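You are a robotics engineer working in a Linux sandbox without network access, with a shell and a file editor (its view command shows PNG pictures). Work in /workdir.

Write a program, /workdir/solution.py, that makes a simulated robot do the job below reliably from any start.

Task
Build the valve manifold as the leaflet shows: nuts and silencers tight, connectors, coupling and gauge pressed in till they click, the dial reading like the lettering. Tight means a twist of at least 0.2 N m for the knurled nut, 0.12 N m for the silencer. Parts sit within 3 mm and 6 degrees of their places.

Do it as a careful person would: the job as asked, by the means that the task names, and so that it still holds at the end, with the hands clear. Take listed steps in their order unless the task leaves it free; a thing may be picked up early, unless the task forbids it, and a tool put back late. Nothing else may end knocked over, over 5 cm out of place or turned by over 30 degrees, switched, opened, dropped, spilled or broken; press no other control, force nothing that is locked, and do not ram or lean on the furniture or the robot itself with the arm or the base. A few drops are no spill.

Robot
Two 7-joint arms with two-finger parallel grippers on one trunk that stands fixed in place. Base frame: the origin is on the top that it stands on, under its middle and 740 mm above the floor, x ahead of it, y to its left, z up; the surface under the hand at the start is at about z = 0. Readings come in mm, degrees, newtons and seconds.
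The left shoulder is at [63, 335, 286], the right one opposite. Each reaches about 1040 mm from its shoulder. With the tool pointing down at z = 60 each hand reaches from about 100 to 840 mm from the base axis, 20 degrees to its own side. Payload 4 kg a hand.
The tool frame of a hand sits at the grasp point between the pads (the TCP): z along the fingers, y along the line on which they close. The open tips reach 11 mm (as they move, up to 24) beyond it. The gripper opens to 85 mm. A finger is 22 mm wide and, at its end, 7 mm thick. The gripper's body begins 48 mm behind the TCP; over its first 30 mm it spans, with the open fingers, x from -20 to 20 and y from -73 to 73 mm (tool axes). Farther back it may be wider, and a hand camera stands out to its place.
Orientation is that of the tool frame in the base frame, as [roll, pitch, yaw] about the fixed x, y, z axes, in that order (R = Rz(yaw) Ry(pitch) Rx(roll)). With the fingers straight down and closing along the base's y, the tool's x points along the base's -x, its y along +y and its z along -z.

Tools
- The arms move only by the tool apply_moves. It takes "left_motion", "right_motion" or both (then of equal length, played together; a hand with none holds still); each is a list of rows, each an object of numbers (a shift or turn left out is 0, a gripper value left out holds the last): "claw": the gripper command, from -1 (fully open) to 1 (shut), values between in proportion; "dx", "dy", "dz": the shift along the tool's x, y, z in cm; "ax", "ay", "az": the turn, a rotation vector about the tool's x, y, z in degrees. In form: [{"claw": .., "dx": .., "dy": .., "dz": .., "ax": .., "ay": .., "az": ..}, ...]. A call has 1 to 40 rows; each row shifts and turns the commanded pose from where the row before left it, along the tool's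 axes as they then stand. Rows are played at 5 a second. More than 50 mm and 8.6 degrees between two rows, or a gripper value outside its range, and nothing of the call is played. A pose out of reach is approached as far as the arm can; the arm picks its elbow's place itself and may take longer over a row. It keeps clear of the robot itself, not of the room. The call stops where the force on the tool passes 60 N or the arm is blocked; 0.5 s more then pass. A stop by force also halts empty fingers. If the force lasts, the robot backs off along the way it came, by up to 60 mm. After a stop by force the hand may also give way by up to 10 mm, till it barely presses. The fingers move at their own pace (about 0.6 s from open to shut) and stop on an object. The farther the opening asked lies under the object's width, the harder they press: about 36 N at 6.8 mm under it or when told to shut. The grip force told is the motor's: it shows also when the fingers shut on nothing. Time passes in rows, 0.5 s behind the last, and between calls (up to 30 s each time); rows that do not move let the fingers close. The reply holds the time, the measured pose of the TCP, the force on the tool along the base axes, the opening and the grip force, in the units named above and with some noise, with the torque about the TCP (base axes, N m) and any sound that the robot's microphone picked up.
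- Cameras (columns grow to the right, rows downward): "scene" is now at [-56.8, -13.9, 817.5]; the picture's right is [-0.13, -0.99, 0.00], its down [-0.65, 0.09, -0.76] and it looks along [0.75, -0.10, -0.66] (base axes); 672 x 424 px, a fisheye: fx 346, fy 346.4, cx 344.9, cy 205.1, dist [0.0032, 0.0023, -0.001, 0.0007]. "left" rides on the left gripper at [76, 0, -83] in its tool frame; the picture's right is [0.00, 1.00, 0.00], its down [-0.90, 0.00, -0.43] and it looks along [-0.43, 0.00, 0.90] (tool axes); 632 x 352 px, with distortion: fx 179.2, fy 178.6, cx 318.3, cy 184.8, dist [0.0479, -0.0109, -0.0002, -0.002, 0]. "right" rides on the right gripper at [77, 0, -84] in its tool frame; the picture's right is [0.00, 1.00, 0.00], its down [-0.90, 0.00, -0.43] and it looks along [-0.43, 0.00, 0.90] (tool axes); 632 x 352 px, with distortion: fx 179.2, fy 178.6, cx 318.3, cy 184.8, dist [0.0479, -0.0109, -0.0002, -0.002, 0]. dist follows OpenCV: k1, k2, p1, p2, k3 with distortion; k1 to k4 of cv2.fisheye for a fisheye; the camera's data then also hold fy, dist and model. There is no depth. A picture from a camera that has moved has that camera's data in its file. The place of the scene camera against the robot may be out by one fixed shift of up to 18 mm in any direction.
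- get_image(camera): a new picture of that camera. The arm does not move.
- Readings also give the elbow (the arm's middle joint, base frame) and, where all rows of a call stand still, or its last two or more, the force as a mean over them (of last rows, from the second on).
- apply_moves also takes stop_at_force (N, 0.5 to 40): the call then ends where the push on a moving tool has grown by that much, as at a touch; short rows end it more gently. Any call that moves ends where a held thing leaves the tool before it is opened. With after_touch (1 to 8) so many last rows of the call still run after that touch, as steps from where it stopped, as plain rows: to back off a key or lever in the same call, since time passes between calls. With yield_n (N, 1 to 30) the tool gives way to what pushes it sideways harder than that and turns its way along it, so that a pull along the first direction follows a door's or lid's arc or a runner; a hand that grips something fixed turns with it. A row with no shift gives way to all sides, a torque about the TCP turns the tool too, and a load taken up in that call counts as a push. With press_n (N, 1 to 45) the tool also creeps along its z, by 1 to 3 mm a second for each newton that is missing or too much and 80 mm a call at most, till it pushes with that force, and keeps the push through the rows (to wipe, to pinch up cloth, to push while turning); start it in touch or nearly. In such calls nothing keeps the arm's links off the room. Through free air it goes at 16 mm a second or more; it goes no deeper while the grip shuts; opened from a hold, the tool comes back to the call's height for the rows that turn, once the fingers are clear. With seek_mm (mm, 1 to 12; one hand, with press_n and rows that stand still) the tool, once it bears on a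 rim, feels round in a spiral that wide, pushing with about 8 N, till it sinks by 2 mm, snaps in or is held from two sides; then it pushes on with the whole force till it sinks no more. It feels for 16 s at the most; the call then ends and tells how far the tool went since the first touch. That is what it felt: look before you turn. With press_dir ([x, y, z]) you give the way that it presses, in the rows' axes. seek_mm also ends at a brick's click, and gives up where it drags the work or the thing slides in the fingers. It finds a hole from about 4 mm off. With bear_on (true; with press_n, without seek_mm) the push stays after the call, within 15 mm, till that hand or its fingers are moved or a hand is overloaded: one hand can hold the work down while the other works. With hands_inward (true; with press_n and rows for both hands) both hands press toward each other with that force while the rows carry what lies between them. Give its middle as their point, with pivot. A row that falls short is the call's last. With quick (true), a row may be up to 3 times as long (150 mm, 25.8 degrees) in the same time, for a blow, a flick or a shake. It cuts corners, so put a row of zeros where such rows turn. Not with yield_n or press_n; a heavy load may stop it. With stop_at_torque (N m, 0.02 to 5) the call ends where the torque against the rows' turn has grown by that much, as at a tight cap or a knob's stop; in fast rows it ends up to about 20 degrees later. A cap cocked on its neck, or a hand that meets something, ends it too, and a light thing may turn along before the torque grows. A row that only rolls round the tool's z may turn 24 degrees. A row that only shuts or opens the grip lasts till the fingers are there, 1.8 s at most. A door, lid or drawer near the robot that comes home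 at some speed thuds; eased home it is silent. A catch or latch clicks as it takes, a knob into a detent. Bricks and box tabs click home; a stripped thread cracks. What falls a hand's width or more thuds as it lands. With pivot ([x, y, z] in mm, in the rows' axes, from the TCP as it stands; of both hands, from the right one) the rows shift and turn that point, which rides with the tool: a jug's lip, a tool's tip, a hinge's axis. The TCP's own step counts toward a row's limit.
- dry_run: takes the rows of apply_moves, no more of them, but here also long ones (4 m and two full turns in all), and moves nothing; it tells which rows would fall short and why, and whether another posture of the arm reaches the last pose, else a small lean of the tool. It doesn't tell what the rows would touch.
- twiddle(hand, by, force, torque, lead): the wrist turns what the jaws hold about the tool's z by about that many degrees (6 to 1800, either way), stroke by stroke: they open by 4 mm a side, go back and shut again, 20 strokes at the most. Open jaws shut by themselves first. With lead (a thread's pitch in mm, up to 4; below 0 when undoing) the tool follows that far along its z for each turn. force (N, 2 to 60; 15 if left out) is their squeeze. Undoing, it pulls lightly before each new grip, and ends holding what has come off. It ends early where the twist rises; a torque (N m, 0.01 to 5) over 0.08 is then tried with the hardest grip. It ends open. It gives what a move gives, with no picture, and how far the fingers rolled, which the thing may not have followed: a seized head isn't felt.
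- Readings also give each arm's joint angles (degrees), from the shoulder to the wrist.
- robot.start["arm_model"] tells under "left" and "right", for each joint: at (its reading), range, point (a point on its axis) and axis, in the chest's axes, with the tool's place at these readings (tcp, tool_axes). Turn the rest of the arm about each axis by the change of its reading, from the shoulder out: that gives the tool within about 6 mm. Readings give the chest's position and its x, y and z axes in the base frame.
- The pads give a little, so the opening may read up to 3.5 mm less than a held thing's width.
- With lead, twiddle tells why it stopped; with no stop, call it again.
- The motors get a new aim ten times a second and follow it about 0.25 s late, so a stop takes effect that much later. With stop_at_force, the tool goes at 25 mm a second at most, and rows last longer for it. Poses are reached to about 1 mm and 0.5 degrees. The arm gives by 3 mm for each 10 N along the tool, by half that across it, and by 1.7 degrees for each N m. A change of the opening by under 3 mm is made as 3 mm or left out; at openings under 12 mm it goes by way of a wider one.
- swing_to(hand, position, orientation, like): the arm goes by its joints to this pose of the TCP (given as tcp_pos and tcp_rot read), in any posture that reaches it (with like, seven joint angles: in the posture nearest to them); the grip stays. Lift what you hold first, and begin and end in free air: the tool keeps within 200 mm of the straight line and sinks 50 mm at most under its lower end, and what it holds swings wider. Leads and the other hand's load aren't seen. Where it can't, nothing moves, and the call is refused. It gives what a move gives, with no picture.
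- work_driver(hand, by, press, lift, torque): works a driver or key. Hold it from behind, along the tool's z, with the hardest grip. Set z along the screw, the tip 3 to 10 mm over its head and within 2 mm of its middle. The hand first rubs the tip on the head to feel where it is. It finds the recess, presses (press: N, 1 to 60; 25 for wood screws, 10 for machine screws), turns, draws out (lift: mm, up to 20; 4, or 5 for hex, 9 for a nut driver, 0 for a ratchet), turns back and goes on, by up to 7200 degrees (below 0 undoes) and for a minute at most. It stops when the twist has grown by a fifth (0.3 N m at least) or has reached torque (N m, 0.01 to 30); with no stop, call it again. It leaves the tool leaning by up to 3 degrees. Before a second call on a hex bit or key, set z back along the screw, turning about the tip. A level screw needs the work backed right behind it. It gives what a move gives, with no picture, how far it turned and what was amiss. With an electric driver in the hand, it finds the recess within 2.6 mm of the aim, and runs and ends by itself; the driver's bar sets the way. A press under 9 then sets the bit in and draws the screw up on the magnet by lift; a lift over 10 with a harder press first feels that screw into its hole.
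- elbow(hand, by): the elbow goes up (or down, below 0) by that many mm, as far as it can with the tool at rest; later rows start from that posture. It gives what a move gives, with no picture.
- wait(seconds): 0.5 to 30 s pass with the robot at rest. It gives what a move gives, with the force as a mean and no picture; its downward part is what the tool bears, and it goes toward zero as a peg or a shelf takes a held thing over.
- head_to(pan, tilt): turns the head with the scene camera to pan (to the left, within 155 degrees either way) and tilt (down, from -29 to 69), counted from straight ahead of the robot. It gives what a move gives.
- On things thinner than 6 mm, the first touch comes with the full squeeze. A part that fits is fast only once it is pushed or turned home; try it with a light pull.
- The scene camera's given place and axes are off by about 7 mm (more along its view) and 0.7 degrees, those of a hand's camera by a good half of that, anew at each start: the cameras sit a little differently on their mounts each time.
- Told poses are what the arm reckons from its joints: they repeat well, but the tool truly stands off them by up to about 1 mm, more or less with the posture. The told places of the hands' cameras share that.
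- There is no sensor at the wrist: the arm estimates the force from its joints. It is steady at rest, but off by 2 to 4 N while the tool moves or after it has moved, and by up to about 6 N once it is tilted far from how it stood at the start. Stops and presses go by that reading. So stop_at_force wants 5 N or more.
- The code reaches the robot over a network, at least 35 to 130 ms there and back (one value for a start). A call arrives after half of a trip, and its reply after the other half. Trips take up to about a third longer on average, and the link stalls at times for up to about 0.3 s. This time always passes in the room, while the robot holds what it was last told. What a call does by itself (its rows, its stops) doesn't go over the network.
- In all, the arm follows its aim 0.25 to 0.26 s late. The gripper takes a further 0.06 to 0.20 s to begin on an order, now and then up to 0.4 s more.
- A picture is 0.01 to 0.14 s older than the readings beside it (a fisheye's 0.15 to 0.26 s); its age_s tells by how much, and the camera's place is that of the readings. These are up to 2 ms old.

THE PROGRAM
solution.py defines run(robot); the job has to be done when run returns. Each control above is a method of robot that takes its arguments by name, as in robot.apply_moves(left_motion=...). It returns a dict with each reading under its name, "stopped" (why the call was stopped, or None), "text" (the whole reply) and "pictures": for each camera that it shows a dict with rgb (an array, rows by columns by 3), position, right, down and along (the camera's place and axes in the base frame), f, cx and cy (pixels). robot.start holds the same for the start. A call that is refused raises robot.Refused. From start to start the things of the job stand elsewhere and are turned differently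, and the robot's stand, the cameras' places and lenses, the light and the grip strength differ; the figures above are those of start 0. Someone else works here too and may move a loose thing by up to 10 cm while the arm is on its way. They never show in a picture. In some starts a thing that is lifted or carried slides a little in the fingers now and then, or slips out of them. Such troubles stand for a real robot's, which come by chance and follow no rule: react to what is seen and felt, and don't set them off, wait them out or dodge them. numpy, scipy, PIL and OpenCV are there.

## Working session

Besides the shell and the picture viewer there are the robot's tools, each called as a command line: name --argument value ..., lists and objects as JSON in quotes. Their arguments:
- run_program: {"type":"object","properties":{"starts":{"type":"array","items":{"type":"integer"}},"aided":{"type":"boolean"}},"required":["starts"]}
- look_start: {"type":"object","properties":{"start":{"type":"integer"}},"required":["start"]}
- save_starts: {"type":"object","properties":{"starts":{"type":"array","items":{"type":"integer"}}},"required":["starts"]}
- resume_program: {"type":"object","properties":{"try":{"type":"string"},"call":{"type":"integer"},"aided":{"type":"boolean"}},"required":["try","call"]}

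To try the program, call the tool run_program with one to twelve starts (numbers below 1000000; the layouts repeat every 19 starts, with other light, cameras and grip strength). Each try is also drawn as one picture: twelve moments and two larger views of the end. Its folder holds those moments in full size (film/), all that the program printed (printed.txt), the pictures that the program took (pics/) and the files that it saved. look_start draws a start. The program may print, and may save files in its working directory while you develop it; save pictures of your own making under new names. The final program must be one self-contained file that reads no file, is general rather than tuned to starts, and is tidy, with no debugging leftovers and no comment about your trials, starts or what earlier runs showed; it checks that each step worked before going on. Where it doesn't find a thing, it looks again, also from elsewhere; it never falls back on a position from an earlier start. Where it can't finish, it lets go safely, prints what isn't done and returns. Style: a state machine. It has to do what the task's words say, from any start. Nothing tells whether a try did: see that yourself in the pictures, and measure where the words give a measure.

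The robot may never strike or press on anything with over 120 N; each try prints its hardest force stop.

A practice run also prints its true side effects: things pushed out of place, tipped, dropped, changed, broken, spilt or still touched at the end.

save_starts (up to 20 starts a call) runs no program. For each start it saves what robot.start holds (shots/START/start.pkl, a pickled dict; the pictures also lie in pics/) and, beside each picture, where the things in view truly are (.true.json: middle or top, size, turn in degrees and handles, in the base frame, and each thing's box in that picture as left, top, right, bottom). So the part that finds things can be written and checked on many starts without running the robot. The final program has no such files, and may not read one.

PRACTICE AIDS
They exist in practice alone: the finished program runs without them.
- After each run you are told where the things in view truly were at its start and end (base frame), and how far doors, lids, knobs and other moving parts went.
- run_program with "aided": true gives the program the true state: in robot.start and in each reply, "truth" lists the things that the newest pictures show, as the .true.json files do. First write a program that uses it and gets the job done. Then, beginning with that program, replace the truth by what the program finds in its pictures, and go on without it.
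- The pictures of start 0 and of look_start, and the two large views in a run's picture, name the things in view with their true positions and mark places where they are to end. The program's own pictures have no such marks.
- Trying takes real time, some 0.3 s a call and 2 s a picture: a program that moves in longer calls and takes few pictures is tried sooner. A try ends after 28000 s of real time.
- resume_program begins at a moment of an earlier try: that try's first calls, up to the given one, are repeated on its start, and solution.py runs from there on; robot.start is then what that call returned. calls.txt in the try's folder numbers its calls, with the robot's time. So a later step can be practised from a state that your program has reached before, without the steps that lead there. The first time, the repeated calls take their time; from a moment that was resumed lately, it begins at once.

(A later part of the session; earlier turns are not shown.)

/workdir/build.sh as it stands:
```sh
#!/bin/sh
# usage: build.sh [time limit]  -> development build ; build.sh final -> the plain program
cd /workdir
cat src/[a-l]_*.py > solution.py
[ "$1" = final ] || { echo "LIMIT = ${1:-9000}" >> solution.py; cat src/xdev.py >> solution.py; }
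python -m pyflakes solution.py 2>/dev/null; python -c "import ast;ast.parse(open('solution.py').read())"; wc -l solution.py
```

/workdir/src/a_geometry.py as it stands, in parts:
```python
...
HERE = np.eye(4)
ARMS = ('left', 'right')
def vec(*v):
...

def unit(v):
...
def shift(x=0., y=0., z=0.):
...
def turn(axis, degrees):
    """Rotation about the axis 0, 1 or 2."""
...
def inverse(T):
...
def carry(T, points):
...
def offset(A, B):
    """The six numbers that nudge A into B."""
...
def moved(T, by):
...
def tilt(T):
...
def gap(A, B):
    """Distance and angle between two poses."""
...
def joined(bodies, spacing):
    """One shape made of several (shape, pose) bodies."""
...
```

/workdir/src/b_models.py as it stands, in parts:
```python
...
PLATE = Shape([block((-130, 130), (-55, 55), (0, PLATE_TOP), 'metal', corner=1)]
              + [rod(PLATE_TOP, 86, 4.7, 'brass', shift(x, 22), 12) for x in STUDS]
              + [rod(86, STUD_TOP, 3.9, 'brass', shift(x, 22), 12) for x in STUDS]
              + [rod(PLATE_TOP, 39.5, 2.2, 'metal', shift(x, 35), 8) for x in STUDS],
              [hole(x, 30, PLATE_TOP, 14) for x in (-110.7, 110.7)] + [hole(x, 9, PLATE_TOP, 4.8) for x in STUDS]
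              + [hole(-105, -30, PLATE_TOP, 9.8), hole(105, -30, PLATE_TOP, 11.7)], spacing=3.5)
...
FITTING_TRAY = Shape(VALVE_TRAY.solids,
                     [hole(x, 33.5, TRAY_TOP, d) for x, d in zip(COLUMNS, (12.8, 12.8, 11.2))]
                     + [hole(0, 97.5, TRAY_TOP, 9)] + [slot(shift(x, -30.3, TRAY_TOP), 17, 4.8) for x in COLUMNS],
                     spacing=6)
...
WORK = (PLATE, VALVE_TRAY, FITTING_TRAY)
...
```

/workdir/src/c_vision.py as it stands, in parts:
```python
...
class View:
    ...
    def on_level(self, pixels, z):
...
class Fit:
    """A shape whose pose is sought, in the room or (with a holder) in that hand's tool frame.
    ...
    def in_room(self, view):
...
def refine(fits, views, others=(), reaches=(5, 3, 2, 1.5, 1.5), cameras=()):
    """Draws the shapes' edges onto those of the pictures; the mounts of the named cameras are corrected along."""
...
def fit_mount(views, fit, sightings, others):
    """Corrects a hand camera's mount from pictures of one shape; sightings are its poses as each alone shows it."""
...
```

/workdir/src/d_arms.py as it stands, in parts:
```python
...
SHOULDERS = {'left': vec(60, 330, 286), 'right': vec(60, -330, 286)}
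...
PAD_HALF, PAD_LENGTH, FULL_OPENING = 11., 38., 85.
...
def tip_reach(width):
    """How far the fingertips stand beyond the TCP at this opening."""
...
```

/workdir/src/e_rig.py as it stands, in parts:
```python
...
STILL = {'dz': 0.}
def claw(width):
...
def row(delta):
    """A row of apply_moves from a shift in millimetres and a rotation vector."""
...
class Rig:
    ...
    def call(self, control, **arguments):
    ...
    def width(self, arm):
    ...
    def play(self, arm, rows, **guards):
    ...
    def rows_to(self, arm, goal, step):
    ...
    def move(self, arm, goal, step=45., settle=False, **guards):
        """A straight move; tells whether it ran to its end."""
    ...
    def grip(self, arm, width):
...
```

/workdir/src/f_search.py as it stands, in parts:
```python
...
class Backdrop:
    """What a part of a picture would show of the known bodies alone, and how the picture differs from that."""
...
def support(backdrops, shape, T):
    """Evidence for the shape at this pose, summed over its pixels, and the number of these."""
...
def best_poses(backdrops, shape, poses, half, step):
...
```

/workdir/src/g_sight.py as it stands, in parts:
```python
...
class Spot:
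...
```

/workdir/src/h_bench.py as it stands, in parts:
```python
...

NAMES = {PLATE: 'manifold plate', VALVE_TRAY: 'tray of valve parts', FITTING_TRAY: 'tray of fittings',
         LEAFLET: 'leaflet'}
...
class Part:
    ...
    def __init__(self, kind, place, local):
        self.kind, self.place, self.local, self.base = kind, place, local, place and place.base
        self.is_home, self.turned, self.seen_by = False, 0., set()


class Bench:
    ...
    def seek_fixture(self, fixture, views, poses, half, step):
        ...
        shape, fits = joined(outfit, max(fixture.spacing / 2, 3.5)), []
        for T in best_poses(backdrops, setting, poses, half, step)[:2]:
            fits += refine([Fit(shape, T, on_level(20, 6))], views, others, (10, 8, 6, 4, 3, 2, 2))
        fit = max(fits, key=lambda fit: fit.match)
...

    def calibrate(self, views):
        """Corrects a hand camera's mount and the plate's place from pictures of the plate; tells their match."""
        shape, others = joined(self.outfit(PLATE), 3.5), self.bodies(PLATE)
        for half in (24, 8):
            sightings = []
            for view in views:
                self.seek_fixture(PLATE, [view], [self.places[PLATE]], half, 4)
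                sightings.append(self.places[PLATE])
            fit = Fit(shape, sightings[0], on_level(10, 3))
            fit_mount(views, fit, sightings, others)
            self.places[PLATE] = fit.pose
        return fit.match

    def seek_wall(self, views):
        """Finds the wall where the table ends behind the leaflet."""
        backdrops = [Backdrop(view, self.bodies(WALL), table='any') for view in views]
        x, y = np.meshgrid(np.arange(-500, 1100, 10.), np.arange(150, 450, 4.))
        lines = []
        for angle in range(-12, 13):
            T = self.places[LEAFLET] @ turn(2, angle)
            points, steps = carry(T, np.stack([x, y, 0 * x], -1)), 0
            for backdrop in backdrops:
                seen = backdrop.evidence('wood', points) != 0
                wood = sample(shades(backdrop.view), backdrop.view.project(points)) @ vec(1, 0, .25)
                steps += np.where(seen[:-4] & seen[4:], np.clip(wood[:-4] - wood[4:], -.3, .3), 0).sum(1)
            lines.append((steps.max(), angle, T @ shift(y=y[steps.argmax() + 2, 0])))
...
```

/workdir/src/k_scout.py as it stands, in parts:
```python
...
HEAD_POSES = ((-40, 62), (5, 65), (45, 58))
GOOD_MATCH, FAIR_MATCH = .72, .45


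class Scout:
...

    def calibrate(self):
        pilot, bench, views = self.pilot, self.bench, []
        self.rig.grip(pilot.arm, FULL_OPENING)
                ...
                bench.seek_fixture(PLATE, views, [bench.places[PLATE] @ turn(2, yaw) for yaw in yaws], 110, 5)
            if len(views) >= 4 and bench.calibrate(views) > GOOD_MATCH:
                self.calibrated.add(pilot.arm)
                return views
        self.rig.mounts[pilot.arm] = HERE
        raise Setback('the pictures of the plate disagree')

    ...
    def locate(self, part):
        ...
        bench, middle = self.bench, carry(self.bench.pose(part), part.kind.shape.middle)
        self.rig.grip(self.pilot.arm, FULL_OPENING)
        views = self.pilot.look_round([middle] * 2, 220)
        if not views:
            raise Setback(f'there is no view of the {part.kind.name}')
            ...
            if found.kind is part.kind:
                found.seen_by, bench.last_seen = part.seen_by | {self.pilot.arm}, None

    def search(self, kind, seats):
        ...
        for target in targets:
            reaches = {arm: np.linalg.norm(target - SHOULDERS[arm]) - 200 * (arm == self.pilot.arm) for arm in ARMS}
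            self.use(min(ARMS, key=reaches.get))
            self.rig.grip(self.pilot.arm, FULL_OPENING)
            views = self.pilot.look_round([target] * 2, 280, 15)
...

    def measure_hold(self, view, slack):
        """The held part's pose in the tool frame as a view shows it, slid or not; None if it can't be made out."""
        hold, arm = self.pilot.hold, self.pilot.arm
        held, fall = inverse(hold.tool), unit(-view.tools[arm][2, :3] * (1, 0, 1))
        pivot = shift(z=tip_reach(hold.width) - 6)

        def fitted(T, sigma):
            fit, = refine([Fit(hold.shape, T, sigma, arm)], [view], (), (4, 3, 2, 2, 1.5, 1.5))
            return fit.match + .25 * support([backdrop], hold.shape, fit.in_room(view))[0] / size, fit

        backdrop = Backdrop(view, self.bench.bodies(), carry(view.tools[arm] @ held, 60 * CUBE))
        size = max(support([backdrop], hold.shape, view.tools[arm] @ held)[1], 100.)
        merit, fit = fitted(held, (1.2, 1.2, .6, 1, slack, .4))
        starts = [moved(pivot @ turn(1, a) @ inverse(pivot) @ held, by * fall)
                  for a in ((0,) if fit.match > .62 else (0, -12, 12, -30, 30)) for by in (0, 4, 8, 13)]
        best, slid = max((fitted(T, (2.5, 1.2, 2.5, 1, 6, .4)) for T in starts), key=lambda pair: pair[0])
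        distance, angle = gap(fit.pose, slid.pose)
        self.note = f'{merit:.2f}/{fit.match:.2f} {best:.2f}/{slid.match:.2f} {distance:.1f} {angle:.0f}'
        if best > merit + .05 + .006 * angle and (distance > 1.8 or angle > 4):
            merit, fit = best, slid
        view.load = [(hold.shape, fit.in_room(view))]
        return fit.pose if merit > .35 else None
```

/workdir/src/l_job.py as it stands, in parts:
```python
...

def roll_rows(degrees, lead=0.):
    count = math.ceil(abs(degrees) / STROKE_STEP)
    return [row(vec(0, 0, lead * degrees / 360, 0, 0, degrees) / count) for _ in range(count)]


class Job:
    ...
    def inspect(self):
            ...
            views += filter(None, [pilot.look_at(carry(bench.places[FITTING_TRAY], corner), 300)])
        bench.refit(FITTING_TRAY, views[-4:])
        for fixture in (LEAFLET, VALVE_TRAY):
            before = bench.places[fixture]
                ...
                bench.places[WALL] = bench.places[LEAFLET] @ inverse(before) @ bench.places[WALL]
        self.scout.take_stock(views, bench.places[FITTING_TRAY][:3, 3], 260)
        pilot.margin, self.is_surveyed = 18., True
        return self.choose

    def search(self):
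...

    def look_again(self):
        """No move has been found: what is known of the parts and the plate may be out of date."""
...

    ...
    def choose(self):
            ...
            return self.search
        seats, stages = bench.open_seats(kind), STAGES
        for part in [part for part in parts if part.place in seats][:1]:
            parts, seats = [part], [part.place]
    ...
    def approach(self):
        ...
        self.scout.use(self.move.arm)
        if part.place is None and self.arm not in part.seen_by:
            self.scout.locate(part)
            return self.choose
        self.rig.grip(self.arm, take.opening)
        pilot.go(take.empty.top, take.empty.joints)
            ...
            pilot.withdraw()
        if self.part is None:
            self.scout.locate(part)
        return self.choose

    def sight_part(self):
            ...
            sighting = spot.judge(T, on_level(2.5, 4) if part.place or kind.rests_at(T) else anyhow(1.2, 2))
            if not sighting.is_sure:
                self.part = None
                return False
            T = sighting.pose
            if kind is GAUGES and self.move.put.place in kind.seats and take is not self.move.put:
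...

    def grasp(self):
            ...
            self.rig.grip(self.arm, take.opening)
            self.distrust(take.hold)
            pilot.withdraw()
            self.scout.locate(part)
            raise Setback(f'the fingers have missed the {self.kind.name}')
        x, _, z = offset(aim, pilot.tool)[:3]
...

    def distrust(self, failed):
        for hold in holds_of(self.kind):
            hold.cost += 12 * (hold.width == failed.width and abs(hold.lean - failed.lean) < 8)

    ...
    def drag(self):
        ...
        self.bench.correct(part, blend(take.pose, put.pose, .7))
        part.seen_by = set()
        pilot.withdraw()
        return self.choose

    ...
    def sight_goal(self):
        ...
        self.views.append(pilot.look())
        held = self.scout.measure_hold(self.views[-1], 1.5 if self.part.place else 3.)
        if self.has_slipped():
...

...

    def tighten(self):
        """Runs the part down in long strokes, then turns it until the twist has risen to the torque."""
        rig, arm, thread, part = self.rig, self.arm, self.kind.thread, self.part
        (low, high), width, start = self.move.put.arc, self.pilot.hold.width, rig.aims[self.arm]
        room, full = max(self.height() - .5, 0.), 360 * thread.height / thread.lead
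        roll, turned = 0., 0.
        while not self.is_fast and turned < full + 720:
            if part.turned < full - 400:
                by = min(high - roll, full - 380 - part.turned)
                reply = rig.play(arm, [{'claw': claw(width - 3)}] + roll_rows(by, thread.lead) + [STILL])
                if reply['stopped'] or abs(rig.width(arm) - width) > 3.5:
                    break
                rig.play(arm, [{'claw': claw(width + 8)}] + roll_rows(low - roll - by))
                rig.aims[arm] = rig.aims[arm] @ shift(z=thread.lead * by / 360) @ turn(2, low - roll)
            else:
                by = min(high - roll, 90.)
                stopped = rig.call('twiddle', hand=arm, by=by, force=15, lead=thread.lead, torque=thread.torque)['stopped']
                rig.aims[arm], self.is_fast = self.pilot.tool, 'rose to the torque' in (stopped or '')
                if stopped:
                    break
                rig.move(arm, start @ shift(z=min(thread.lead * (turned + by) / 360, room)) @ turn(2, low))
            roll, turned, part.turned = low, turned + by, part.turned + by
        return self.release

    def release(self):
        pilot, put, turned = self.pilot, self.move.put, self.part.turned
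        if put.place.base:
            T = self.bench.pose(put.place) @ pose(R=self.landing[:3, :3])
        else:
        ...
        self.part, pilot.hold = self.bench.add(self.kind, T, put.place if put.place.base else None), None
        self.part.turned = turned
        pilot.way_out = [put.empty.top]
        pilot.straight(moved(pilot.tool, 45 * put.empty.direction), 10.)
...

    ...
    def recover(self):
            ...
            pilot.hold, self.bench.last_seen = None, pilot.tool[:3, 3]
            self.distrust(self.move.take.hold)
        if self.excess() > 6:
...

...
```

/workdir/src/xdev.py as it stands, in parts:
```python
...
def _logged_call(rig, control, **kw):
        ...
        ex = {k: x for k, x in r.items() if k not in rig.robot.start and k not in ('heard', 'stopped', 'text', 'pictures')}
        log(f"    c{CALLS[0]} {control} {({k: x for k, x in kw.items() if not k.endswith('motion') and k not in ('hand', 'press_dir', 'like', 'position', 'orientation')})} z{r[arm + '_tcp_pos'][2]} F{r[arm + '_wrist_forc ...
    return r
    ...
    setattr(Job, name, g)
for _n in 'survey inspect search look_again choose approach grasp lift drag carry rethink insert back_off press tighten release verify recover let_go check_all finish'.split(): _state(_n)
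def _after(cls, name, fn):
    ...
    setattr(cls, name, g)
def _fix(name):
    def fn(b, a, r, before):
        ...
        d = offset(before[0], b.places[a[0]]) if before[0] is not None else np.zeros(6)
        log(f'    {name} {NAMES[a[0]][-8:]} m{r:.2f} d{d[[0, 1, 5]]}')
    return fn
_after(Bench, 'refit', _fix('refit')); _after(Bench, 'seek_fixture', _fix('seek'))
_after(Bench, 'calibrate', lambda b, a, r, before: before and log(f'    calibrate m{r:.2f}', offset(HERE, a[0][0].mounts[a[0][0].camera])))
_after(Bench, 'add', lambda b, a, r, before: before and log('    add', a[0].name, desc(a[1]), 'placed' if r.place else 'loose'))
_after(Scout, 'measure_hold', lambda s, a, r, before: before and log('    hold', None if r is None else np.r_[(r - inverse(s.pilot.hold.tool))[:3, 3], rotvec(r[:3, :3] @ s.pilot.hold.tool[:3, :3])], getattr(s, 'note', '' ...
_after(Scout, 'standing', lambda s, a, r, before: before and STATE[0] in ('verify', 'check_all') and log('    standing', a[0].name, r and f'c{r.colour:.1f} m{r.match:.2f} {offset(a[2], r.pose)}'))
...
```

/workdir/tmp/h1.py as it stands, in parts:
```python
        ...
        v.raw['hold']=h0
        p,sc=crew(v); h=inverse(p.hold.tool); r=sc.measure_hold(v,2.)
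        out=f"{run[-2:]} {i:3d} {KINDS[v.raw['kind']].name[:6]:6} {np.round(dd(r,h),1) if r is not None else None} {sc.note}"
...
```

```bash
cd /workdir && python - <<'E'
def sub(p,old,new):
    p='src/'+p; s=open(p).read(); assert s.count(old)==1,(p,old,s.count(old)); open(p,'w').write(s.replace(old,new))
def between(p,a,b,new):
    p='src/'+p; s=open(p).read(); i=s.index(a); j=s.index(b,i) if b else len(s); open(p,'w').write(s[:i]+new+s[j:])
open('tmp/ed.py','w').write('''def sub(p,old,new):
    p='/workdir/src/'+p; s=open(p).read(); assert s.count(old)==1,(p,old,s.count(old)); open(p,'w').write(s.replace(old,new))
def between(p,a,b,new):
    p='/workdir/src/'+p; s=open(p).read(); i=s.index(a); j=s.index(b,i) if b else len(s); open(p,'w').write(s[:i]+new+s[j:])
''')
between('k_scout.py',"    def measure_hold",None,'''    def measure_hold(self, view, slack):
        """The held part's pose in the tool frame as a view shows it, slid or not; None if it can't be made out."""
        hold, arm = self.pilot.hold, self.pilot.arm
        held, fall = inverse(hold.tool), unit(-view.tools[arm][2, :3] * (1, 0, 1))
        pivot = shift(z=tip_reach(hold.width) - 6)
        backdrop = Backdrop(view, self.bench.bodies(), carry(view.tools[arm] @ held, 60 * CUBE))
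        size = max(support([backdrop], hold.shape, view.tools[arm] @ held)[1], 100.)

        def fitted(slid, swung, sigma):
            T = moved(pivot @ turn(1, swung) @ inverse(pivot) @ held, slid * fall)
            fit, = refine([Fit(hold.shape, T, sigma, arm)], [view], (), (4, 3, 2, 2, 1.5, 1.5))
            aside = np.cross(carry(fit.pose, hold.shape.middle) - carry(T, hold.shape.middle), fall)[1]
            doubt = .04 * (slid > 0) + .025 * (aside / slack) ** 2 + .1 * (swung != 0)
            return fit.match + .25 * support([backdrop], hold.shape, fit.in_room(view))[0] / size - doubt, fit

        fits = [fitted(slid, 0, (slack, 1.2, .6, 1.5, 1.5 * slack, .4)) for slid in (0, 2, 4, 6, 8.5, 11, 14, 17)]
        if max(fit.match for _, fit in fits) < .55:
            fits += [fitted(slid, swung, (2, 1.2, 2, 1.5, 5, .4)) for slid in (0, 5, 11) for swung in (-30, -14, 14, 30)]
        merit, fit = max(fits, key=lambda pair: pair[0])
        self.note = f'{merit:.2f}/{fit.match:.2f} nominal {fits[0][0]:.2f}'
        view.load = [(hold.shape, fit.in_room(view))]
        return fit.pose if merit > .35 else None
''')
E
sed -i 's/measure_hold(v,2.)/measure_hold(v,1.)/g' tmp/h1.py; time python tmp/h1.py p 018_start6 018_start4
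```

```text
t6  14 silenc [-0.2  0.4  0.2  0.1 -1.3 -0. ] 0.89/0.80 nominal 0.89 | 1/0 2/1 1/0 1/9 4/10 3/25
t6  15 silenc [ 0.1  0.2  0.3 -0.3 -0.9  0. ] 0.83/0.77 nominal 0.83 | 1/0 2/1 1/0 6/10 8/10 4/25
t6  19 silenc [-0.1  0.4  0.2  1.  -1.   0. ] 0.90/0.75 nominal 0.90 | 1/0 0/1 1/0 1/10 4/10 4/25
t6  20 silenc [-0.1  0.5  0.2  0.1 -0.5 -0. ] 1.13/0.82 nominal 1.13 | 1/0 0/0 1/0 1/10 4/10 5/25
t6  24 seal p [-0.3  0.5 -0.   0.8 -0.2 -0. ] 0.82/0.55 nominal 0.82 | 3/2 2/2 1/1 1/10 7/22 2/24
t6  25 seal p [-0.4 -0.1 -0.1  0.8  0.2 -0.1] 1.17/0.67 nominal 1.17 | 1/3 2/3 1/3 1/10 1/1 5/25
t6  26 seal p [-0.3 -0.1 -0.   0.2  0.1  0. ] 1.04/0.70 nominal 1.04 | 1/1 0/1 1/0 1/9 1/10 6/25
t6  27 seal p [-0.6 -0.6 -0.1  0.4 -0.1  0. ] 1.02/0.68 nominal 1.02 | 1/3 2/3 1/3 1/10 2/2 6/25
t6  31 seal p [-0.2  0.5 -0.1  0.1 -1.  -0. ] 0.94/0.66 nominal 0.94 | 1/3 1/3 1/3 1/10 1/8 6/26
t6  32 seal p [-0.7  0.7 -0.1  0.1  1.1 -0. ] 1.25/0.87 nominal 1.25 | 1/0 0/0 1/0 2/10 3/9 6/26
t6  33 seal p [-0.5  0.8 -0.   0.1  1.1 -0. ] 1.21/0.83 nominal 1.21 | 1/0 0/0 1/0 2/10 3/10 6/26
t6  37 seal p [-0.4  0.7  0.1 -0.4 -0.4  0. ] 0.86/0.65 nominal 0.86 | 1/2 1/2 1/2 2/10 3/10 6/25
t6  38 seal p [-0.5  0.7  0.3 -0.2  1.6 -0. ] 1.05/0.85 nominal 1.05 | 1/0 0/0 1/0 2/10 1/8 6/25
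t6  39 seal p [-0.5  0.8  0.2 -0.3  1.  -0. ] 1.12/0.89 nominal 1.12 | 1/0 0/1 1/0 2/11 3/9 8/25
t6  40 seal p [-0.6  0.7  0.1 -0.3  1.5  0. ] 1.09/0.78 nominal 1.09 | 1/0 0/0 1/0 2/10 1/9 6/25
t6  41 seal p [-0.5  0.7  0.2 -0.3  1.5  0. ] 1.14/0.80 nominal 1.14 | 1/0 0/0 1/0 2/10 3/9 6/25
t6  45 seal p [-0.3  0.5  0.1  0.7  0.9 -0.1] 0.99/0.81 nominal 0.99 | 1/1 0/1 1/1 2/10 3/10 8/26
t6  46 seal p [-0.5  0.8  0.1  0.5  0.9 -0. ] 1.04/0.77 nominal 1.04 | 1/1 0/1 1/1 2/10 3/9 6/25
t6  50 valve  [-0.8  1.   1.   0.3  0.9  0. ] 1.24/0.92 nominal 1.24 | 0/0 1/0 0/0 -- 4/10 --
t6  51 valve  [-1.   0.6  0.9  0.6  0.3 -0. ] 1.22/0.92 nominal 1.22 | 1/1 1/0 0/1 -- 4/10 --
t6  59 valve  [-0.8 -0.1 -0.2  0.1  0.6  0. ] 0.66/0.65 nominal 0.66 | 0/1 1/0 1/1 3/11 -- 10/25
t6  60 valve  [-0.9 -0.3  0.2  0.1  0.7  0.1] 0.75/0.71 nominal 0.75 | 0/1 1/0 1/1 3/11 4/9 11/25
t4  14 silenc [-0.6 -0.4  0.   0.4 -0.9  0. ] 1.02/0.76 nominal 1.02 | 1/0 2/1 1/0 1/9 4/9 --
t4  15 silenc [-0.1 -0.3  0.1  0.2 -0.8  0. ] 1.07/0.81 nominal 1.07 | 1/0 2/1 1/1 1/10 4/9 6/25
t4  33 silenc [-0.3 -0.6  0.1 -0.  -0.1  0. ] 1.39/0.92 nominal 1.39 | 3/0 0/0 4/0 1/9 3/10 3/25
t4  34 silenc [-0.6 -0.9  0.   0.1  0.1 -0. ] 1.37/0.93 nominal 1.37 | 1/0 0/0 1/1 2/10 1/10 9/25
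t4  40 silenc [-0.1 -0.1 -0.  -0.2  0.4 -0. ] 1.35/0.78 nominal 1.35 | 1/1 2/1 3/1 -- 1/10 5/25
t4  41 silenc [-0.2 -0.3  0.   0.3  0.1  0. ] 1.33/0.76 nominal 1.33 | 1/1 2/1 3/1 -- 1/10 16/25
t4  45 silenc [-0.6  0.1  2.  -0.4 -0.8 -0. ] 0.92/0.76 nominal 0.89 | 1/0 2/1 4/1 1/10 4/9 1/1
t4  46 silenc [-0.9  0.1  2.  -0.4 -0.5 -0. ] 0.86/0.76 nominal 0.85 | 1/0 2/1 1/0 11/10 4/9 7/25
t4  50 seal p [-0.6 -0.  -0.2  1.1 -1.5 -0.1] 0.76/0.63 nominal 0.76 | 1/2 1/3 1/3 2/11 1/9 6/26
t4  51 seal p [-0.8 -0.2 -0.1  1.  -0.2 -0. ] 1.24/0.84 nominal 1.24 | 1/1 0/1 1/1 1/11 1/8 3/25
t4  52 seal p [-0.7 -0.  -0.1  1.1 -0.6 -0.1] 1.11/0.73 nominal 1.11 | 1/2 1/2 1/2 2/10 1/8 2/25
real	0m38.062s
user	1m8.276s
sys	0m1.534s
```

```bash
cd /workdir && python - <<'E'
exec(open('tmp/ed.py').read())
# calibration
between('h_bench.py',"    def calibrate(self, views):","    def seek_wall",'''    def calibrate(self, views):
        """Corrects a hand camera's mount and the plate's place from pictures of the plate; gives those that agree."""
        shape, others = joined(self.outfit(PLATE), 3.5), self.bodies(PLATE)
        for half in (24, 8):
            start, sightings = self.places[PLATE], {}
            for view in views:
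                if self.seek_fixture(PLATE, [view], [start], half, 4) > GOOD_MATCH:
                    sightings[view] = self.places[PLATE]
                self.places[PLATE] = start
            if len(sightings) < 2:
                return []
            fit = Fit(shape, next(iter(sightings.values())), on_level(10, 3))
            fit_mount(list(sightings), fit, list(sightings.values()), others)
            self.places[PLATE] = fit.pose
        return [view for view in sightings
                if refine([Fit(shape, fit.pose, on_level(.1, .1))], [view], others, [1.5])[0].match > GOOD_MATCH]

    def adjust(self, views):
        """Corrects a hand camera's mount along with the places of all the fixtures that the pictures show well."""
        fits = {f: Fit(joined(self.outfit(f), 3.5), self.places[f], on_level(3, 1)) for f in WORK}
        fits = {f: fit for f, fit in fits.items() if refine([fit], views, self.bodies(f))[0].match > .6}
        refine(list(fits.values()), views, self.bodies(*fits), (3, 3, 2, 2, 1.5, 1.5), [views[0].camera])
        self.places.update({f: fit.pose for f, fit in fits.items()})

''')
sub('h_bench.py',"NAMES = {PLATE","GOOD_MATCH, FAIR_MATCH = .72, .45\nNAMES = {PLATE")
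sub('k_scout.py',"GOOD_MATCH, FAIR_MATCH = .72, .45\n","")
sub('h_bench.py',"        for T in best_poses(backdrops, setting, poses, half, step)[:2]:\n","        for T in best_poses(backdrops, setting, poses, half, step)[:2] + poses * (len(poses) == 1):\n")
sub('k_scout.py','''            if len(views) >= 4 and bench.calibrate(views) > GOOD_MATCH:
                self.calibrated.add(pilot.arm)
                return views
''','''            good = bench.calibrate(views) if len(views) >= 4 else []
            if len(good) >= 4 or len(good) == 3 and len(views) > 4:
                if self.calibrated:
                    bench.adjust(good)
                self.calibrated.add(pilot.arm)
                return good
''')
sub('l_job.py','''        bench.refit(FITTING_TRAY, views[-4:])
''','''        either_way = [bench.places[FITTING_TRAY] @ turn(2, yaw) for yaw in (0, 180)]
        bench.seek_fixture(FITTING_TRAY, views[-4:], either_way, 12, 4)
''')
sub('l_job.py','''        self.scout.take_stock(views, bench.places''','''        bench.adjust(views)
        self.scout.take_stock(views, bench.places''')
# looking at loose parts before planning
sub('h_bench.py',"        self.is_home, self.turned, self.seen_by = False, 0., set()\n","        self.is_home, self.is_examined, self.turned = False, place is not None, 0.\n")
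sub('k_scout.py','''        self.rig.grip(self.pilot.arm, FULL_OPENING)
        views = self.pilot.look_round([middle] * 2, 220)
''','''        self.use(self.handiest(middle))
        self.rig.grip(self.pilot.arm, FULL_OPENING)
        views = self.pilot.look_round([middle] * 2, 220)
''')
sub('k_scout.py',"found.seen_by, bench.last_seen = part.seen_by | {self.pilot.arm}, None","found.is_examined, bench.last_seen = True, None")
sub('k_scout.py','''            reaches = {arm: np.linalg.norm(target - SHOULDERS[arm]) - 200 * (arm == self.pilot.arm) for arm in ARMS}
            self.use(min(ARMS, key=reaches.get))
''','''            self.use(self.handiest(target))
''')
sub('k_scout.py','''    def calibrate(self):
''','''    def handiest(self, point):
        """The acting arm, unless a point is far from it and nearer to the other one."""
        arm = self.pilot.arm
        own, others = (np.linalg.norm((point - SHOULDERS[a])[:2]) for a in (arm, other(arm)))
        return other(arm) if own > 680 and others < own else arm

    def calibrate(self):
''')
sub('l_job.py','''        if part.place is None and self.arm not in part.seen_by:
            self.scout.locate(part)
            return self.choose
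''','')
sub('l_job.py','''        seats, stages = bench.open_seats(kind), STAGES
''','''        for part in [part for part in parts if not part.is_examined][:1]:
            self.part = part
            return self.examine
        seats, stages = bench.open_seats(kind), STAGES
''')
sub('l_job.py','''    def look_again(self):''','''    def examine(self):
        self.scout.locate(self.part)
        return self.choose

    def look_again(self):''')
sub('l_job.py','''        if self.part is None:
            self.scout.locate(part)
        return self.choose
''','''        return self.choose
''')
sub('l_job.py','''            if not sighting.is_sure:
                self.part = None
                return False
''','''            if not part.place and (sighting.match < .6 or gap(sighting.pose, T)[0] > 2.5):
                sighting = max(sighting, spot.identify(), key=lambda sighting: sighting.merit)
            if not sighting.is_sure:
                part.is_examined = False
                return False
''')
sub('l_job.py',"        part.seen_by = set()\n","        part.is_examined = False\n")
sub('l_job.py',"        self.part.turned = turned\n","        self.part.turned, self.part.is_examined = turned, True\n")
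sub('l_job.py','''            self.distrust(take.hold)
            pilot.withdraw()
            self.scout.locate(part)
''','''            self.distrust(take.hold, 12)
            part.is_examined = False
''')
sub('l_job.py','''    def distrust(self, failed):
        for hold in holds_of(self.kind):
            hold.cost += 12 * (''','''    def distrust(self, failed, cost):
        for hold in holds_of(self.kind):
            hold.cost += cost * (''')
sub('l_job.py',"self.distrust(self.move.take.hold)","self.distrust(self.move.take.hold, 3)")
sub('l_job.py',"1.5 if self.part.place else 3.)","1. if self.part.place else 1.5)")
# tightening
sub('l_job.py','''def roll_rows(degrees, lead=0.):
    count = math.ceil(abs(degrees) / STROKE_STEP)
    return [row(vec(0, 0, lead * degrees / 360, 0, 0, degrees) / count) for _ in range(count)]
''','''def roll_rows(degrees):
    count = math.ceil(abs(degrees) / STROKE_STEP)
    return [{'az': degrees / count} for _ in range(count)]
''')
between('l_job.py',"    def tighten(self):","    def release(self):",'''    def tighten(self):
        """Runs the part down in long strokes, then turns it until the twist has risen to the torque."""
        rig, arm, thread, part = self.rig, self.arm, self.kind.thread, self.part
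        (low, high), width, start = self.move.put.arc, self.pilot.hold.width, rig.aims[self.arm]
        height, full = self.height(), 360 * thread.height / thread.lead
        part.turned = max(part.turned, full - 360 * (height + .7) / thread.lead)
        roll, turned = 0., 0.
        while not self.is_fast and turned < full + 720:
            if part.turned < full - 400:
                by = min(high - roll, full - 380 - part.turned)
                reply = rig.play(arm, [{'claw': claw(width - 3)}] + roll_rows(by) + [STILL])
                rig.aims[arm] = rig.aims[arm] @ turn(2, by)
                if reply['stopped'] or abs(rig.width(arm) - width) > 3.5:
                    break
                rig.grip(arm, width + 8)
            else:
                by = min(high - roll, 90.)
                reply = rig.call('twiddle', hand=arm, by=by, force=15, lead=thread.lead, torque=thread.torque)
                rig.aims[arm], self.is_fast = self.pilot.tool, 'rose to the torque' in (reply['stopped'] or '')
                if reply['stopped']:
                    break
            turned, part.turned = turned + by, part.turned + by
            lower = start @ shift(z=min(thread.lead * turned / 360, max(height - .5, 0.))) @ turn(2, roll + by)
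            rig.play(arm, rig.rows_to(arm, lower, 5.) + roll_rows(low - roll - by))
            rig.aims[arm], roll = lower @ turn(2, low - roll - by), low
        return self.release

''')
sub('xdev.py',"'survey inspect search","'survey inspect examine search")
sub('xdev.py',"log(f'    calibrate m{r:.2f}',","log(f'    calibrate n{len(r)}',")
sub('xdev.py',"_after(Bench, 'add'","_after(Bench, 'adjust', lambda b, a, r, before: before and log('    adjust', offset(HERE, a[0][0].mounts[a[0][0].camera])))\n_after(Bench, 'add'")
sub('xdev.py',"getattr(s, 'note', '')))","getattr(s, 'note', ''), _true(s.pilot, r)))")
sub('xdev.py',"def _fix(name):",'''def _true(pilot, held):
    if held is None: return ''
    T = pilot.tool @ held; m = carry(T, pilot.hold.shape.middle)
    c = [(np.linalg.norm(np.array(t['centre']) - m), n, t) for n, t in enumerate(pilot.rig.readings.get('truth') or []) if 'centre' in t]
    if not c or min(c)[0] > 22: return ''
    t = min(c)[2]
    return f"TRUE{np.array(t['centre']) - m} tilt {t['tilt']}/{tilt(T):.0f}"
def _fix(name):''')
sub('xdev.py',"{str(ex)[:200] if ex else ''}\")","\")")
sub('xdev.py',"        log(f'    {name} {NAMES[a[0]][-8:]} m{r:.2f} d{d[[0, 1, 5]]}')","        if len(a) < 3 or len(a[2]) > 1: log(f'    {name} {NAMES[a[0]][-5:]} m{r:.2f} d{d[[0, 1, 5]]}')")
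E
grep -n 'seen_by' src/*; ./build.sh 4000
cat > tmp/a.py <<'E'
exec(open('/workdir/tmp/s.py').read())
for run,cam,first in (('018_start4','right',0),('018_start0','right',1),('018_start3','right',1),('018_start3','left',0),('018_start6','left',1)):
    V=shots(run); A=[v for v in V[:] if v.camera==cam]; W=A[:4]
    b=bench_of(A[1] if first else W[0]); m=share(A,W[0].mounts)[0].mounts; m[cam]=HERE; t=time.time()
    g=b.calibrate(W); print(run,cam,len(g),offset(HERE,m[cam]),round(time.time()-t,1))
    if first:
        P=b.places[PLATE]; b=bench_of(A[9]); b.parts=b.parts[:12]; b.places[PLATE]=P; g=g+A[4:9]
        print('  flip',b.seek_fixture(FITTING_TRAY,g[-4:],[b.places[FITTING_TRAY]@turn(2,y) for y in (0,180)],12,4),desc(b.places[FITTING_TRAY]))
    t=time.time(); b.adjust(g); print('    ',offset(HERE,m[cam]),round(time.time()-t,1),[desc(b.places[f]) for f in WORK])
E
python tmp/a.py
```

```text
2644 solution.py
018_start4 right 4 [-0.87 -0.54 -3.04 -0.03 -0.   -0.49] 3.0
     [-0.02 -1.05 -3.   -0.09 -0.19 -0.44] 0.4 ['p[425.95 308.27  -0.05] yaw5.06 tilt0.01', 'p[650.34 498.67  -0.02] yaw-136.60 tilt0.00', 'p[232.53  42.39  -0.01] yaw-132.13 tilt0.01']
018_start0 right 4 [ 1.04 -1.06  0.42 -0.27 -0.46  0.84] 2.5
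  flip 0.9027048059954317 p[ 325.14 -399.5    -0.02] yaw-90.26 tilt0.00
     [ 1.32 -0.44  0.29 -0.19 -0.46  0.63] 0.5 ['p[ 320.08 -191.41    0.01] yaw3.33 tilt0.00', 'p[327.83 205.28  -0.  ] yaw-88.15 tilt0.00', 'p[ 325.09 -399.52   -0.03] yaw-90.07 tilt0.01']
018_start3 right 4 [ 1.52 -1.59  2.19 -0.13  0.12  0.14] 2.7
  flip 0.9101935182256466 p[ 323.6  -499.81    0.  ] yaw-90.11 tilt0.01
     [ 2.2  -1.32  2.4  -0.05 -0.04  0.14] 0.7 ['p[ 258.55 -194.09    0.03] yaw-47.89 tilt0.00', 'p[323.61 136.2    0.03] yaw-79.58 tilt0.01', 'p[ 323.72 -499.96   -0.02] yaw-90.17 tilt0.02']
018_start3 left 4 [-0.77  0.04 -2.82  0.11 -0.17 -0.01] 3.1
     [-0.82  0.21 -2.87  0.13 -0.18  0.05] 0.3 ['p[ 258.74 -194.23    0.04] yaw-47.69 tilt0.00', 'p[323.45 136.34   0.  ] yaw-79.38 tilt0.01', 'p[ 324.37 -500.5    -0.02] yaw89.98 tilt0.00']
018_start6 left 4 [ 1.16 -5.91 -1.34  0.28 -0.19 -0.04] 2.5
  flip 0.8347115690249317 p[229.44  53.3   -0.  ] yaw-135.10 tilt0.01
     [ 1.11 -5.79 -1.37  0.28 -0.14 -0.12] 0.6 ['p[478.89 303.03  -0.02] yaw93.20 tilt0.01', 'p[657.74 493.45  -0.11] yaw-128.51 tilt0.02', 'p[229.31  53.19   0.01] yaw-135.00 tilt0.01']
```

run_program --starts '[6,3,0,8]' --aided true

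```text
start 6: the program ran to its end; ended at 2467 s after 1372 calls; force stops 0; side effects: none; picture: runs/019_start6/film.png
truly, at the start (base frame, mm): valve manifold middle [480.0, 303.0, 49.0], turned 93.0 degrees; seal plate middle [619.0, 602.0, 31.0], turned -129.0 degrees; valve body middle [678.0, 555.0, 37.0], turned -129.0 degrees; solenoid coil middle [754.0, 494.0, 38.0], turned -129.0 degrees; seal plate middle [581.0, 554.0, 31.0], turned -129.0 degrees; valve body middle [640.0, 508.0, 37.0], turned -129.0 degrees; solenoid coil middle [716.0, 447.0, 38.0], turned -129.0 degrees; seal plate middle [543.0, 507.0, 31.0], turned -129.0 degrees; valve body middle [602.0, 460.0, 37.0], turned -129.0 degrees; solenoid coil middle [678.0, 399.0, 38.0], turned -129.0 degrees; knurled nut middle [200.0, 169.0, 29.0], turned 135.0 degrees; coil connector middle [247.0, 122.0, 31.0], turned -135.0 degrees; knurled nut middle [157.0, 126.0, 29.0], turned 135.0 degrees; coil connector middle [385.0, 47.0, 12.0], turned 164.0 degrees; knurled nut middle [114.0, 83.0, 29.0], turned 135.0 degrees; coil connector middle [128.0, -25.0, 19.0], turned 108.0 degrees
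truly, at the end (base frame, mm): valve manifold middle [479.0, 303.0, 49.0], turned 93.0 degrees; seal plate middle [454.0, 359.0, 30.0], turned 92.0 degrees; valve body middle [459.0, 360.0, 46.0], turned 93.0 degrees; solenoid coil middle [469.0, 360.0, 70.0], turned 93.0 degrees; seal plate middle [457.0, 302.0, 30.0], turned 95.0 degrees; valve body middle [465.0, 244.0, 46.0], turned 92.0 degrees; solenoid coil middle [472.0, 302.0, 70.0], turned 93.0 degrees; seal plate middle [460.0, 244.0, 30.0], turned 92.0 degrees; valve body middle [462.0, 302.0, 46.0], turned 95.0 degrees; solenoid coil middle [474.0, 245.0, 70.0], turned 93.0 degrees; knurled nut middle [454.0, 360.0, 92.0], turned -149.0 degrees; coil connector middle [502.0, 246.0, 76.0], turned 93.0 degrees; knurled nut middle [460.0, 244.0, 92.0], turned 91.0 degrees; coil connector middle [499.0, 303.0, 77.0], turned 93.0 degrees; knurled nut middle [457.0, 302.0, 92.0], turned -139.0 degrees; coil connector middle [-1.0, 180.0, 19.0], turned -90.0 degrees
t724 Setback in lift: stopped in row 3 (left hand): the held thing left the tool; the commanded pose is now the measured one
t1827 Setback in carry: there is no free way
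t1869 Setback in carry: there is no free way
t1898 Setback in lift: stopped in row 4 (right hand): the held thing left the tool; the commanded pose is now the measured one
t1993 Setback in carry: there is no free way
t2020 Setback in carry: there is no free way
t2048 Setback in carry: there is no free way
t2077 Setback in carry: there is no free way
t2105 Setback in carry: there is no free way
t2134 Setback in carry: there is no free way
t2162 Setback in carry: there is no free way
t2189 Setback in carry: there is no free way
t2217 Setback in carry: there is no free way
t2244 Setback in carry: there is no free way
t2272 Setback in carry: there is no free way
t2300 Setback in carry: there is no free way
t2328 Setback in carry: there is no free way
t2356 Setback in carry: there is no free way
t2384 Setback in carry: there is no free way
t2418 Setback in carry: there is no free way
t2446 Setback in carry: there is no free way
t2467 Not done: 1 x connector
t2467 Not done: 1 x gauge
t2467 Not done: 1 x coupling

start 3: the program ran to its end; ended at 2131 s after 1089 calls; force stops 0; side effects: none; picture: runs/019_start3/film.png
truly, at the start (base frame, mm): valve manifold middle [259.0, -194.0, 49.0], turned -48.0 degrees; seal plate middle [216.0, 178.0, 31.0], turned -80.0 degrees; valve body middle [289.0, 192.0, 37.0], turned -80.0 degrees; solenoid coil middle [386.0, 210.0, 38.0], turned -80.0 degrees; seal plate middle [227.0, 118.0, 31.0], turned -80.0 degrees; valve body middle [300.0, 132.0, 37.0], turned -80.0 degrees; solenoid coil middle [397.0, 150.0, 38.0], turned -80.0 degrees; seal plate middle [238.0, 58.0, 31.0], turned -80.0 degrees; valve body middle [311.0, 72.0, 37.0], turned -80.0 degrees; solenoid coil middle [408.0, 90.0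, 38.0], turned -80.0 degrees; knurled nut middle [222.0, -439.0, 29.0], turned 180.0 degrees; coil connector middle [462.0, -401.0, 12.0], turned 159.0 degrees; knurled nut middle [222.0, -500.0, 29.0], turned 180.0 degrees; coil connector middle [288.0, -500.0, 31.0], turned -90.0 degrees; knurled nut middle [222.0, -561.0, 29.0], turned 180.0 degrees; coil connector middle [288.0, -561.0, 31.0], turned -90.0 degrees
truly, at the end (base frame, mm): valve manifold middle [259.0, -194.0, 49.0], turned -47.0 degrees; seal plate middle [235.0, -136.0, 30.0], turned 132.0 degrees; valve body middle [232.0, -140.0, 46.0], turned -48.0 degrees; solenoid coil middle [225.0, -146.0, 70.0], turned -49.0 degrees; seal plate middle [275.0, -178.0, 30.0], turned -47.0 degrees; valve body middle [272.0, -183.0, 46.0], turned -46.0 degrees; solenoid coil middle [265.0, -189.0, 70.0], turned -48.0 degrees; seal plate middle [314.0, -221.0, 30.0], turned -47.0 degrees; valve body middle [311.0, -225.0, 46.0], turned -46.0 degrees; solenoid coil middle [304.0, -231.0, 70.0], turned -47.0 degrees; knurled nut middle [236.0, -136.0, 92.0], turned -59.0 degrees; coil connector middle [204.0, -164.0, 76.0], turned -49.0 degrees; knurled nut middle [275.0, -179.0, 92.0], turned -115.0 degrees; coil connector middle [244.0, -208.0, 76.0], turned -48.0 degrees; knurled nut middle [314.0, -222.0, 92.0], turned 175.0 degrees; coil connector middle [283.0, -250.0, 76.0], turned -47.0 degrees
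t620 Setback in lift: stopped in row 2 (right hand): the held thing left the tool; the commanded pose is now the measured one

start 0: the program ran to its end; ended at 2487 s after 1069 calls; force stops 0; side effects: none; picture: runs/019_start0/film.png
truly, at the start (base frame, mm): valve manifold middle [320.0, -192.0, 49.0], turned 3.0 degrees; seal plate middle [227.0, 262.0, 31.0], turned -88.0 degrees; valve body middle [302.0, 264.0, 37.0], turned -88.0 degrees; solenoid coil middle [400.0, 267.0, 38.0], turned -88.0 degrees; seal plate middle [229.0, 201.0, 31.0], turned -88.0 degrees; valve body middle [304.0, 203.0, 37.0], turned -88.0 degrees; solenoid coil middle [402.0, 206.0, 38.0], turned -88.0 degrees; seal plate middle [231.0, 140.0, 31.0], turned -88.0 degrees; valve body middle [306.0, 142.0, 37.0], turned -88.0 degrees; solenoid coil middle [404.0, 145.0, 38.0], turned -88.0 degrees; knurled nut middle [222.0, -339.0, 29.0], turned 180.0 degrees; coil connector middle [374.0, -508.0, 12.0], turned 4.0 degrees; knurled nut middle [222.0, -400.0, 29.0], turned 180.0 degrees; coil connector middle [175.0, -392.0, 12.0], turned -92.0 degrees; knurled nut middle [222.0, -461.0, 29.0], turned 180.0 degrees; coil connector middle [288.0, -461.0, 31.0], turned -90.0 degrees
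truly, at the end (base frame, mm): valve manifold middle [319.0, -192.0, 49.0], turned 3.0 degrees; valve body middle [260.0, -178.0, 47.0], turned 4.0 degrees; solenoid coil middle [351.0, 205.0, 38.0], turned -79.0 degrees; seal plate middle [376.0, -167.0, 30.0], turned 3.0 degrees; valve body middle [376.0, -171.0, 47.0], turned 4.0 degrees; solenoid coil middle [376.0, -181.0, 70.0], turned 3.0 degrees; valve body middle [319.0, -175.0, 47.0], turned 3.0 degrees; solenoid coil middle [319.0, -184.0, 70.0], turned 3.0 degrees; knurled nut middle [222.0, -339.0, 29.0], turned 180.0 degrees; coil connector middle [374.0, -508.0, 12.0], turned 4.0 degrees; knurled nut middle [222.0, -400.0, 29.0], turned 180.0 degrees; coil connector middle [175.0, -392.0, 12.0], turned -92.0 degrees; knurled nut middle [222.0, -461.0, 29.0], turned 180.0 degrees; coil connector middle [288.0, -461.0, 31.0], turned -90.0 degrees; silencer middle [207.0, -169.0, 42.0], turned 7.0 degrees; silencer middle [428.0, -155.0, 42.0], turned 15.0 degrees
t1129 Setback in examine: the pictures of the plate disagree
t1181 Setback in examine: the pictures of the plate disagree
t1227 Setback in examine: the pictures of the plate disagree
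t1278 Setback in examine: the pictures of the plate disagree
t1324 Setback in examine: the pictures of the plate disagree
t1375 Setback in examine: the pictures of the plate disagree
t1421 Setback in examine: the pictures of the plate disagree
t1472 Setback in examine: the pictures of the plate disagree
t1518 Setback in examine: the pictures of the plate disagree
t1563 Setback in examine: the pictures of the plate disagree
t1608 Setback in examine: the pictures of the plate disagree
t1659 Setback in examine: the pictures of the plate disagree
t1705 Setback in examine: the pictures of the plate disagree
t1756 Setback in examine: the pictures of the plate disagree
t1802 Setback in examine: the pictures of the plate disagree
t1853 Setback in examine: the pictures of the plate disagree
t1898 Setback in examine: the pictures of the plate disagree
t1950 Setback in examine: the pictures of the plate disagree
t1995 Setback in examine: the pictures of the plate disagree
t2048 Setback in examine: the pictures of the plate disagree
t2094 Setback in examine: the pictures of the plate disagree
t2146 Setback in examine: the pictures of the plate disagree
t2192 Setback in examine: the pictures of the plate disagree
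t2243 Setback in examine: the pictures of the plate disagree
t2289 Setback in examine: the pictures of the plate disagree
t2340 Setback in examine: the pictures of the plate disagree
t2384 Setback in examine: the pictures of the plate disagree
t2434 Setback in examine: the pictures of the plate disagree
t2477 Setback in examine: the pictures of the plate disagree
t2487 Not done: 1 x coil
t2487 Not done: 3 x knurled nut
t2487 Not done: 3 x connector
t2487 Not done: 1 x gauge
t2487 Not done: 1 x coupling

start 8: the program ran to its end; ended at 291 s after 133 calls; force stops 0; side effects: none; picture: runs/019_start8/film.png
truly, at the start (base frame, mm): valve manifold middle [409.0, 258.0, 49.0], turned -136.0 degrees; seal plate middle [575.0, 544.0, 31.0], turned -127.0 degrees; valve body middle [635.0, 500.0, 37.0], turned -127.0 degrees; solenoid coil middle [713.0, 441.0, 38.0], turned -127.0 degrees; seal plate middle [538.0, 496.0, 31.0], turned -127.0 degrees; valve body middle [598.0, 451.0, 37.0], turned -127.0 degrees; solenoid coil middle [677.0, 392.0, 38.0], turned -127.0 degrees; seal plate middle [502.0, 447.0, 31.0], turned -127.0 degrees; valve body middle [562.0, 402.0, 37.0], turned -127.0 degrees; solenoid coil middle [640.0, 343.0, 38.0], turned -127.0 degrees; knurled nut middle [200.0, 169.0, 29.0], turned 135.0 degrees; coil connector middle [247.0, 122.0, 31.0], turned -135.0 degrees; knurled nut middle [157.0, 126.0, 29.0], turned 135.0 degrees; coil connector middle [108.0, 145.0, 12.0], turned 43.0 degrees; knurled nut middle [114.0, 83.0, 29.0], turned 135.0 degrees; coil connector middle [161.0, 36.0, 31.0], turned -135.0 degrees
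truly, at the end (base frame, mm): valve manifold middle [409.0, 258.0, 49.0], turned -136.0 degrees; seal plate middle [575.0, 544.0, 31.0], turned -127.0 degrees; valve body middle [635.0, 500.0, 37.0], turned -127.0 degrees; solenoid coil middle [713.0, 441.0, 38.0], turned -127.0 degrees; seal plate middle [538.0, 496.0, 31.0], turned -127.0 degrees; valve body middle [598.0, 451.0, 37.0], turned -127.0 degrees; solenoid coil middle [677.0, 392.0, 38.0], turned -127.0 degrees; seal plate middle [502.0, 447.0, 31.0], turned -127.0 degrees; valve body middle [562.0, 402.0, 37.0], turned -127.0 degrees; solenoid coil middle [640.0, 343.0, 38.0], turned -127.0 degrees; knurled nut middle [200.0, 169.0, 29.0], turned 135.0 degrees; coil connector middle [247.0, 122.0, 31.0], turned -135.0 degrees; knurled nut middle [157.0, 126.0, 29.0], turned 135.0 degrees; coil connector middle [108.0, 145.0, 12.0], turned 43.0 degrees; knurled nut middle [114.0, 83.0, 29.0], turned 135.0 degrees; coil connector middle [161.0, 36.0, 31.0], turned -135.0 degrees
t74 Setback in inspect: the pictures of the plate disagree
t144 Setback in inspect: the pictures of the plate disagree
t214 Setback in inspect: the pictures of the plate disagree
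t283 Setback in inspect: the pictures of the plate disagree
t291 Not done: 2 x silencer
t291 Not done: 3 x seal plate
t291 Not done: 3 x valve body
t291 Not done: 3 x coil
t291 Not done: 3 x knurled nut
t291 Not done: 3 x connector
t291 Not done: 1 x gauge
t291 Not done: 1 x coupling
```

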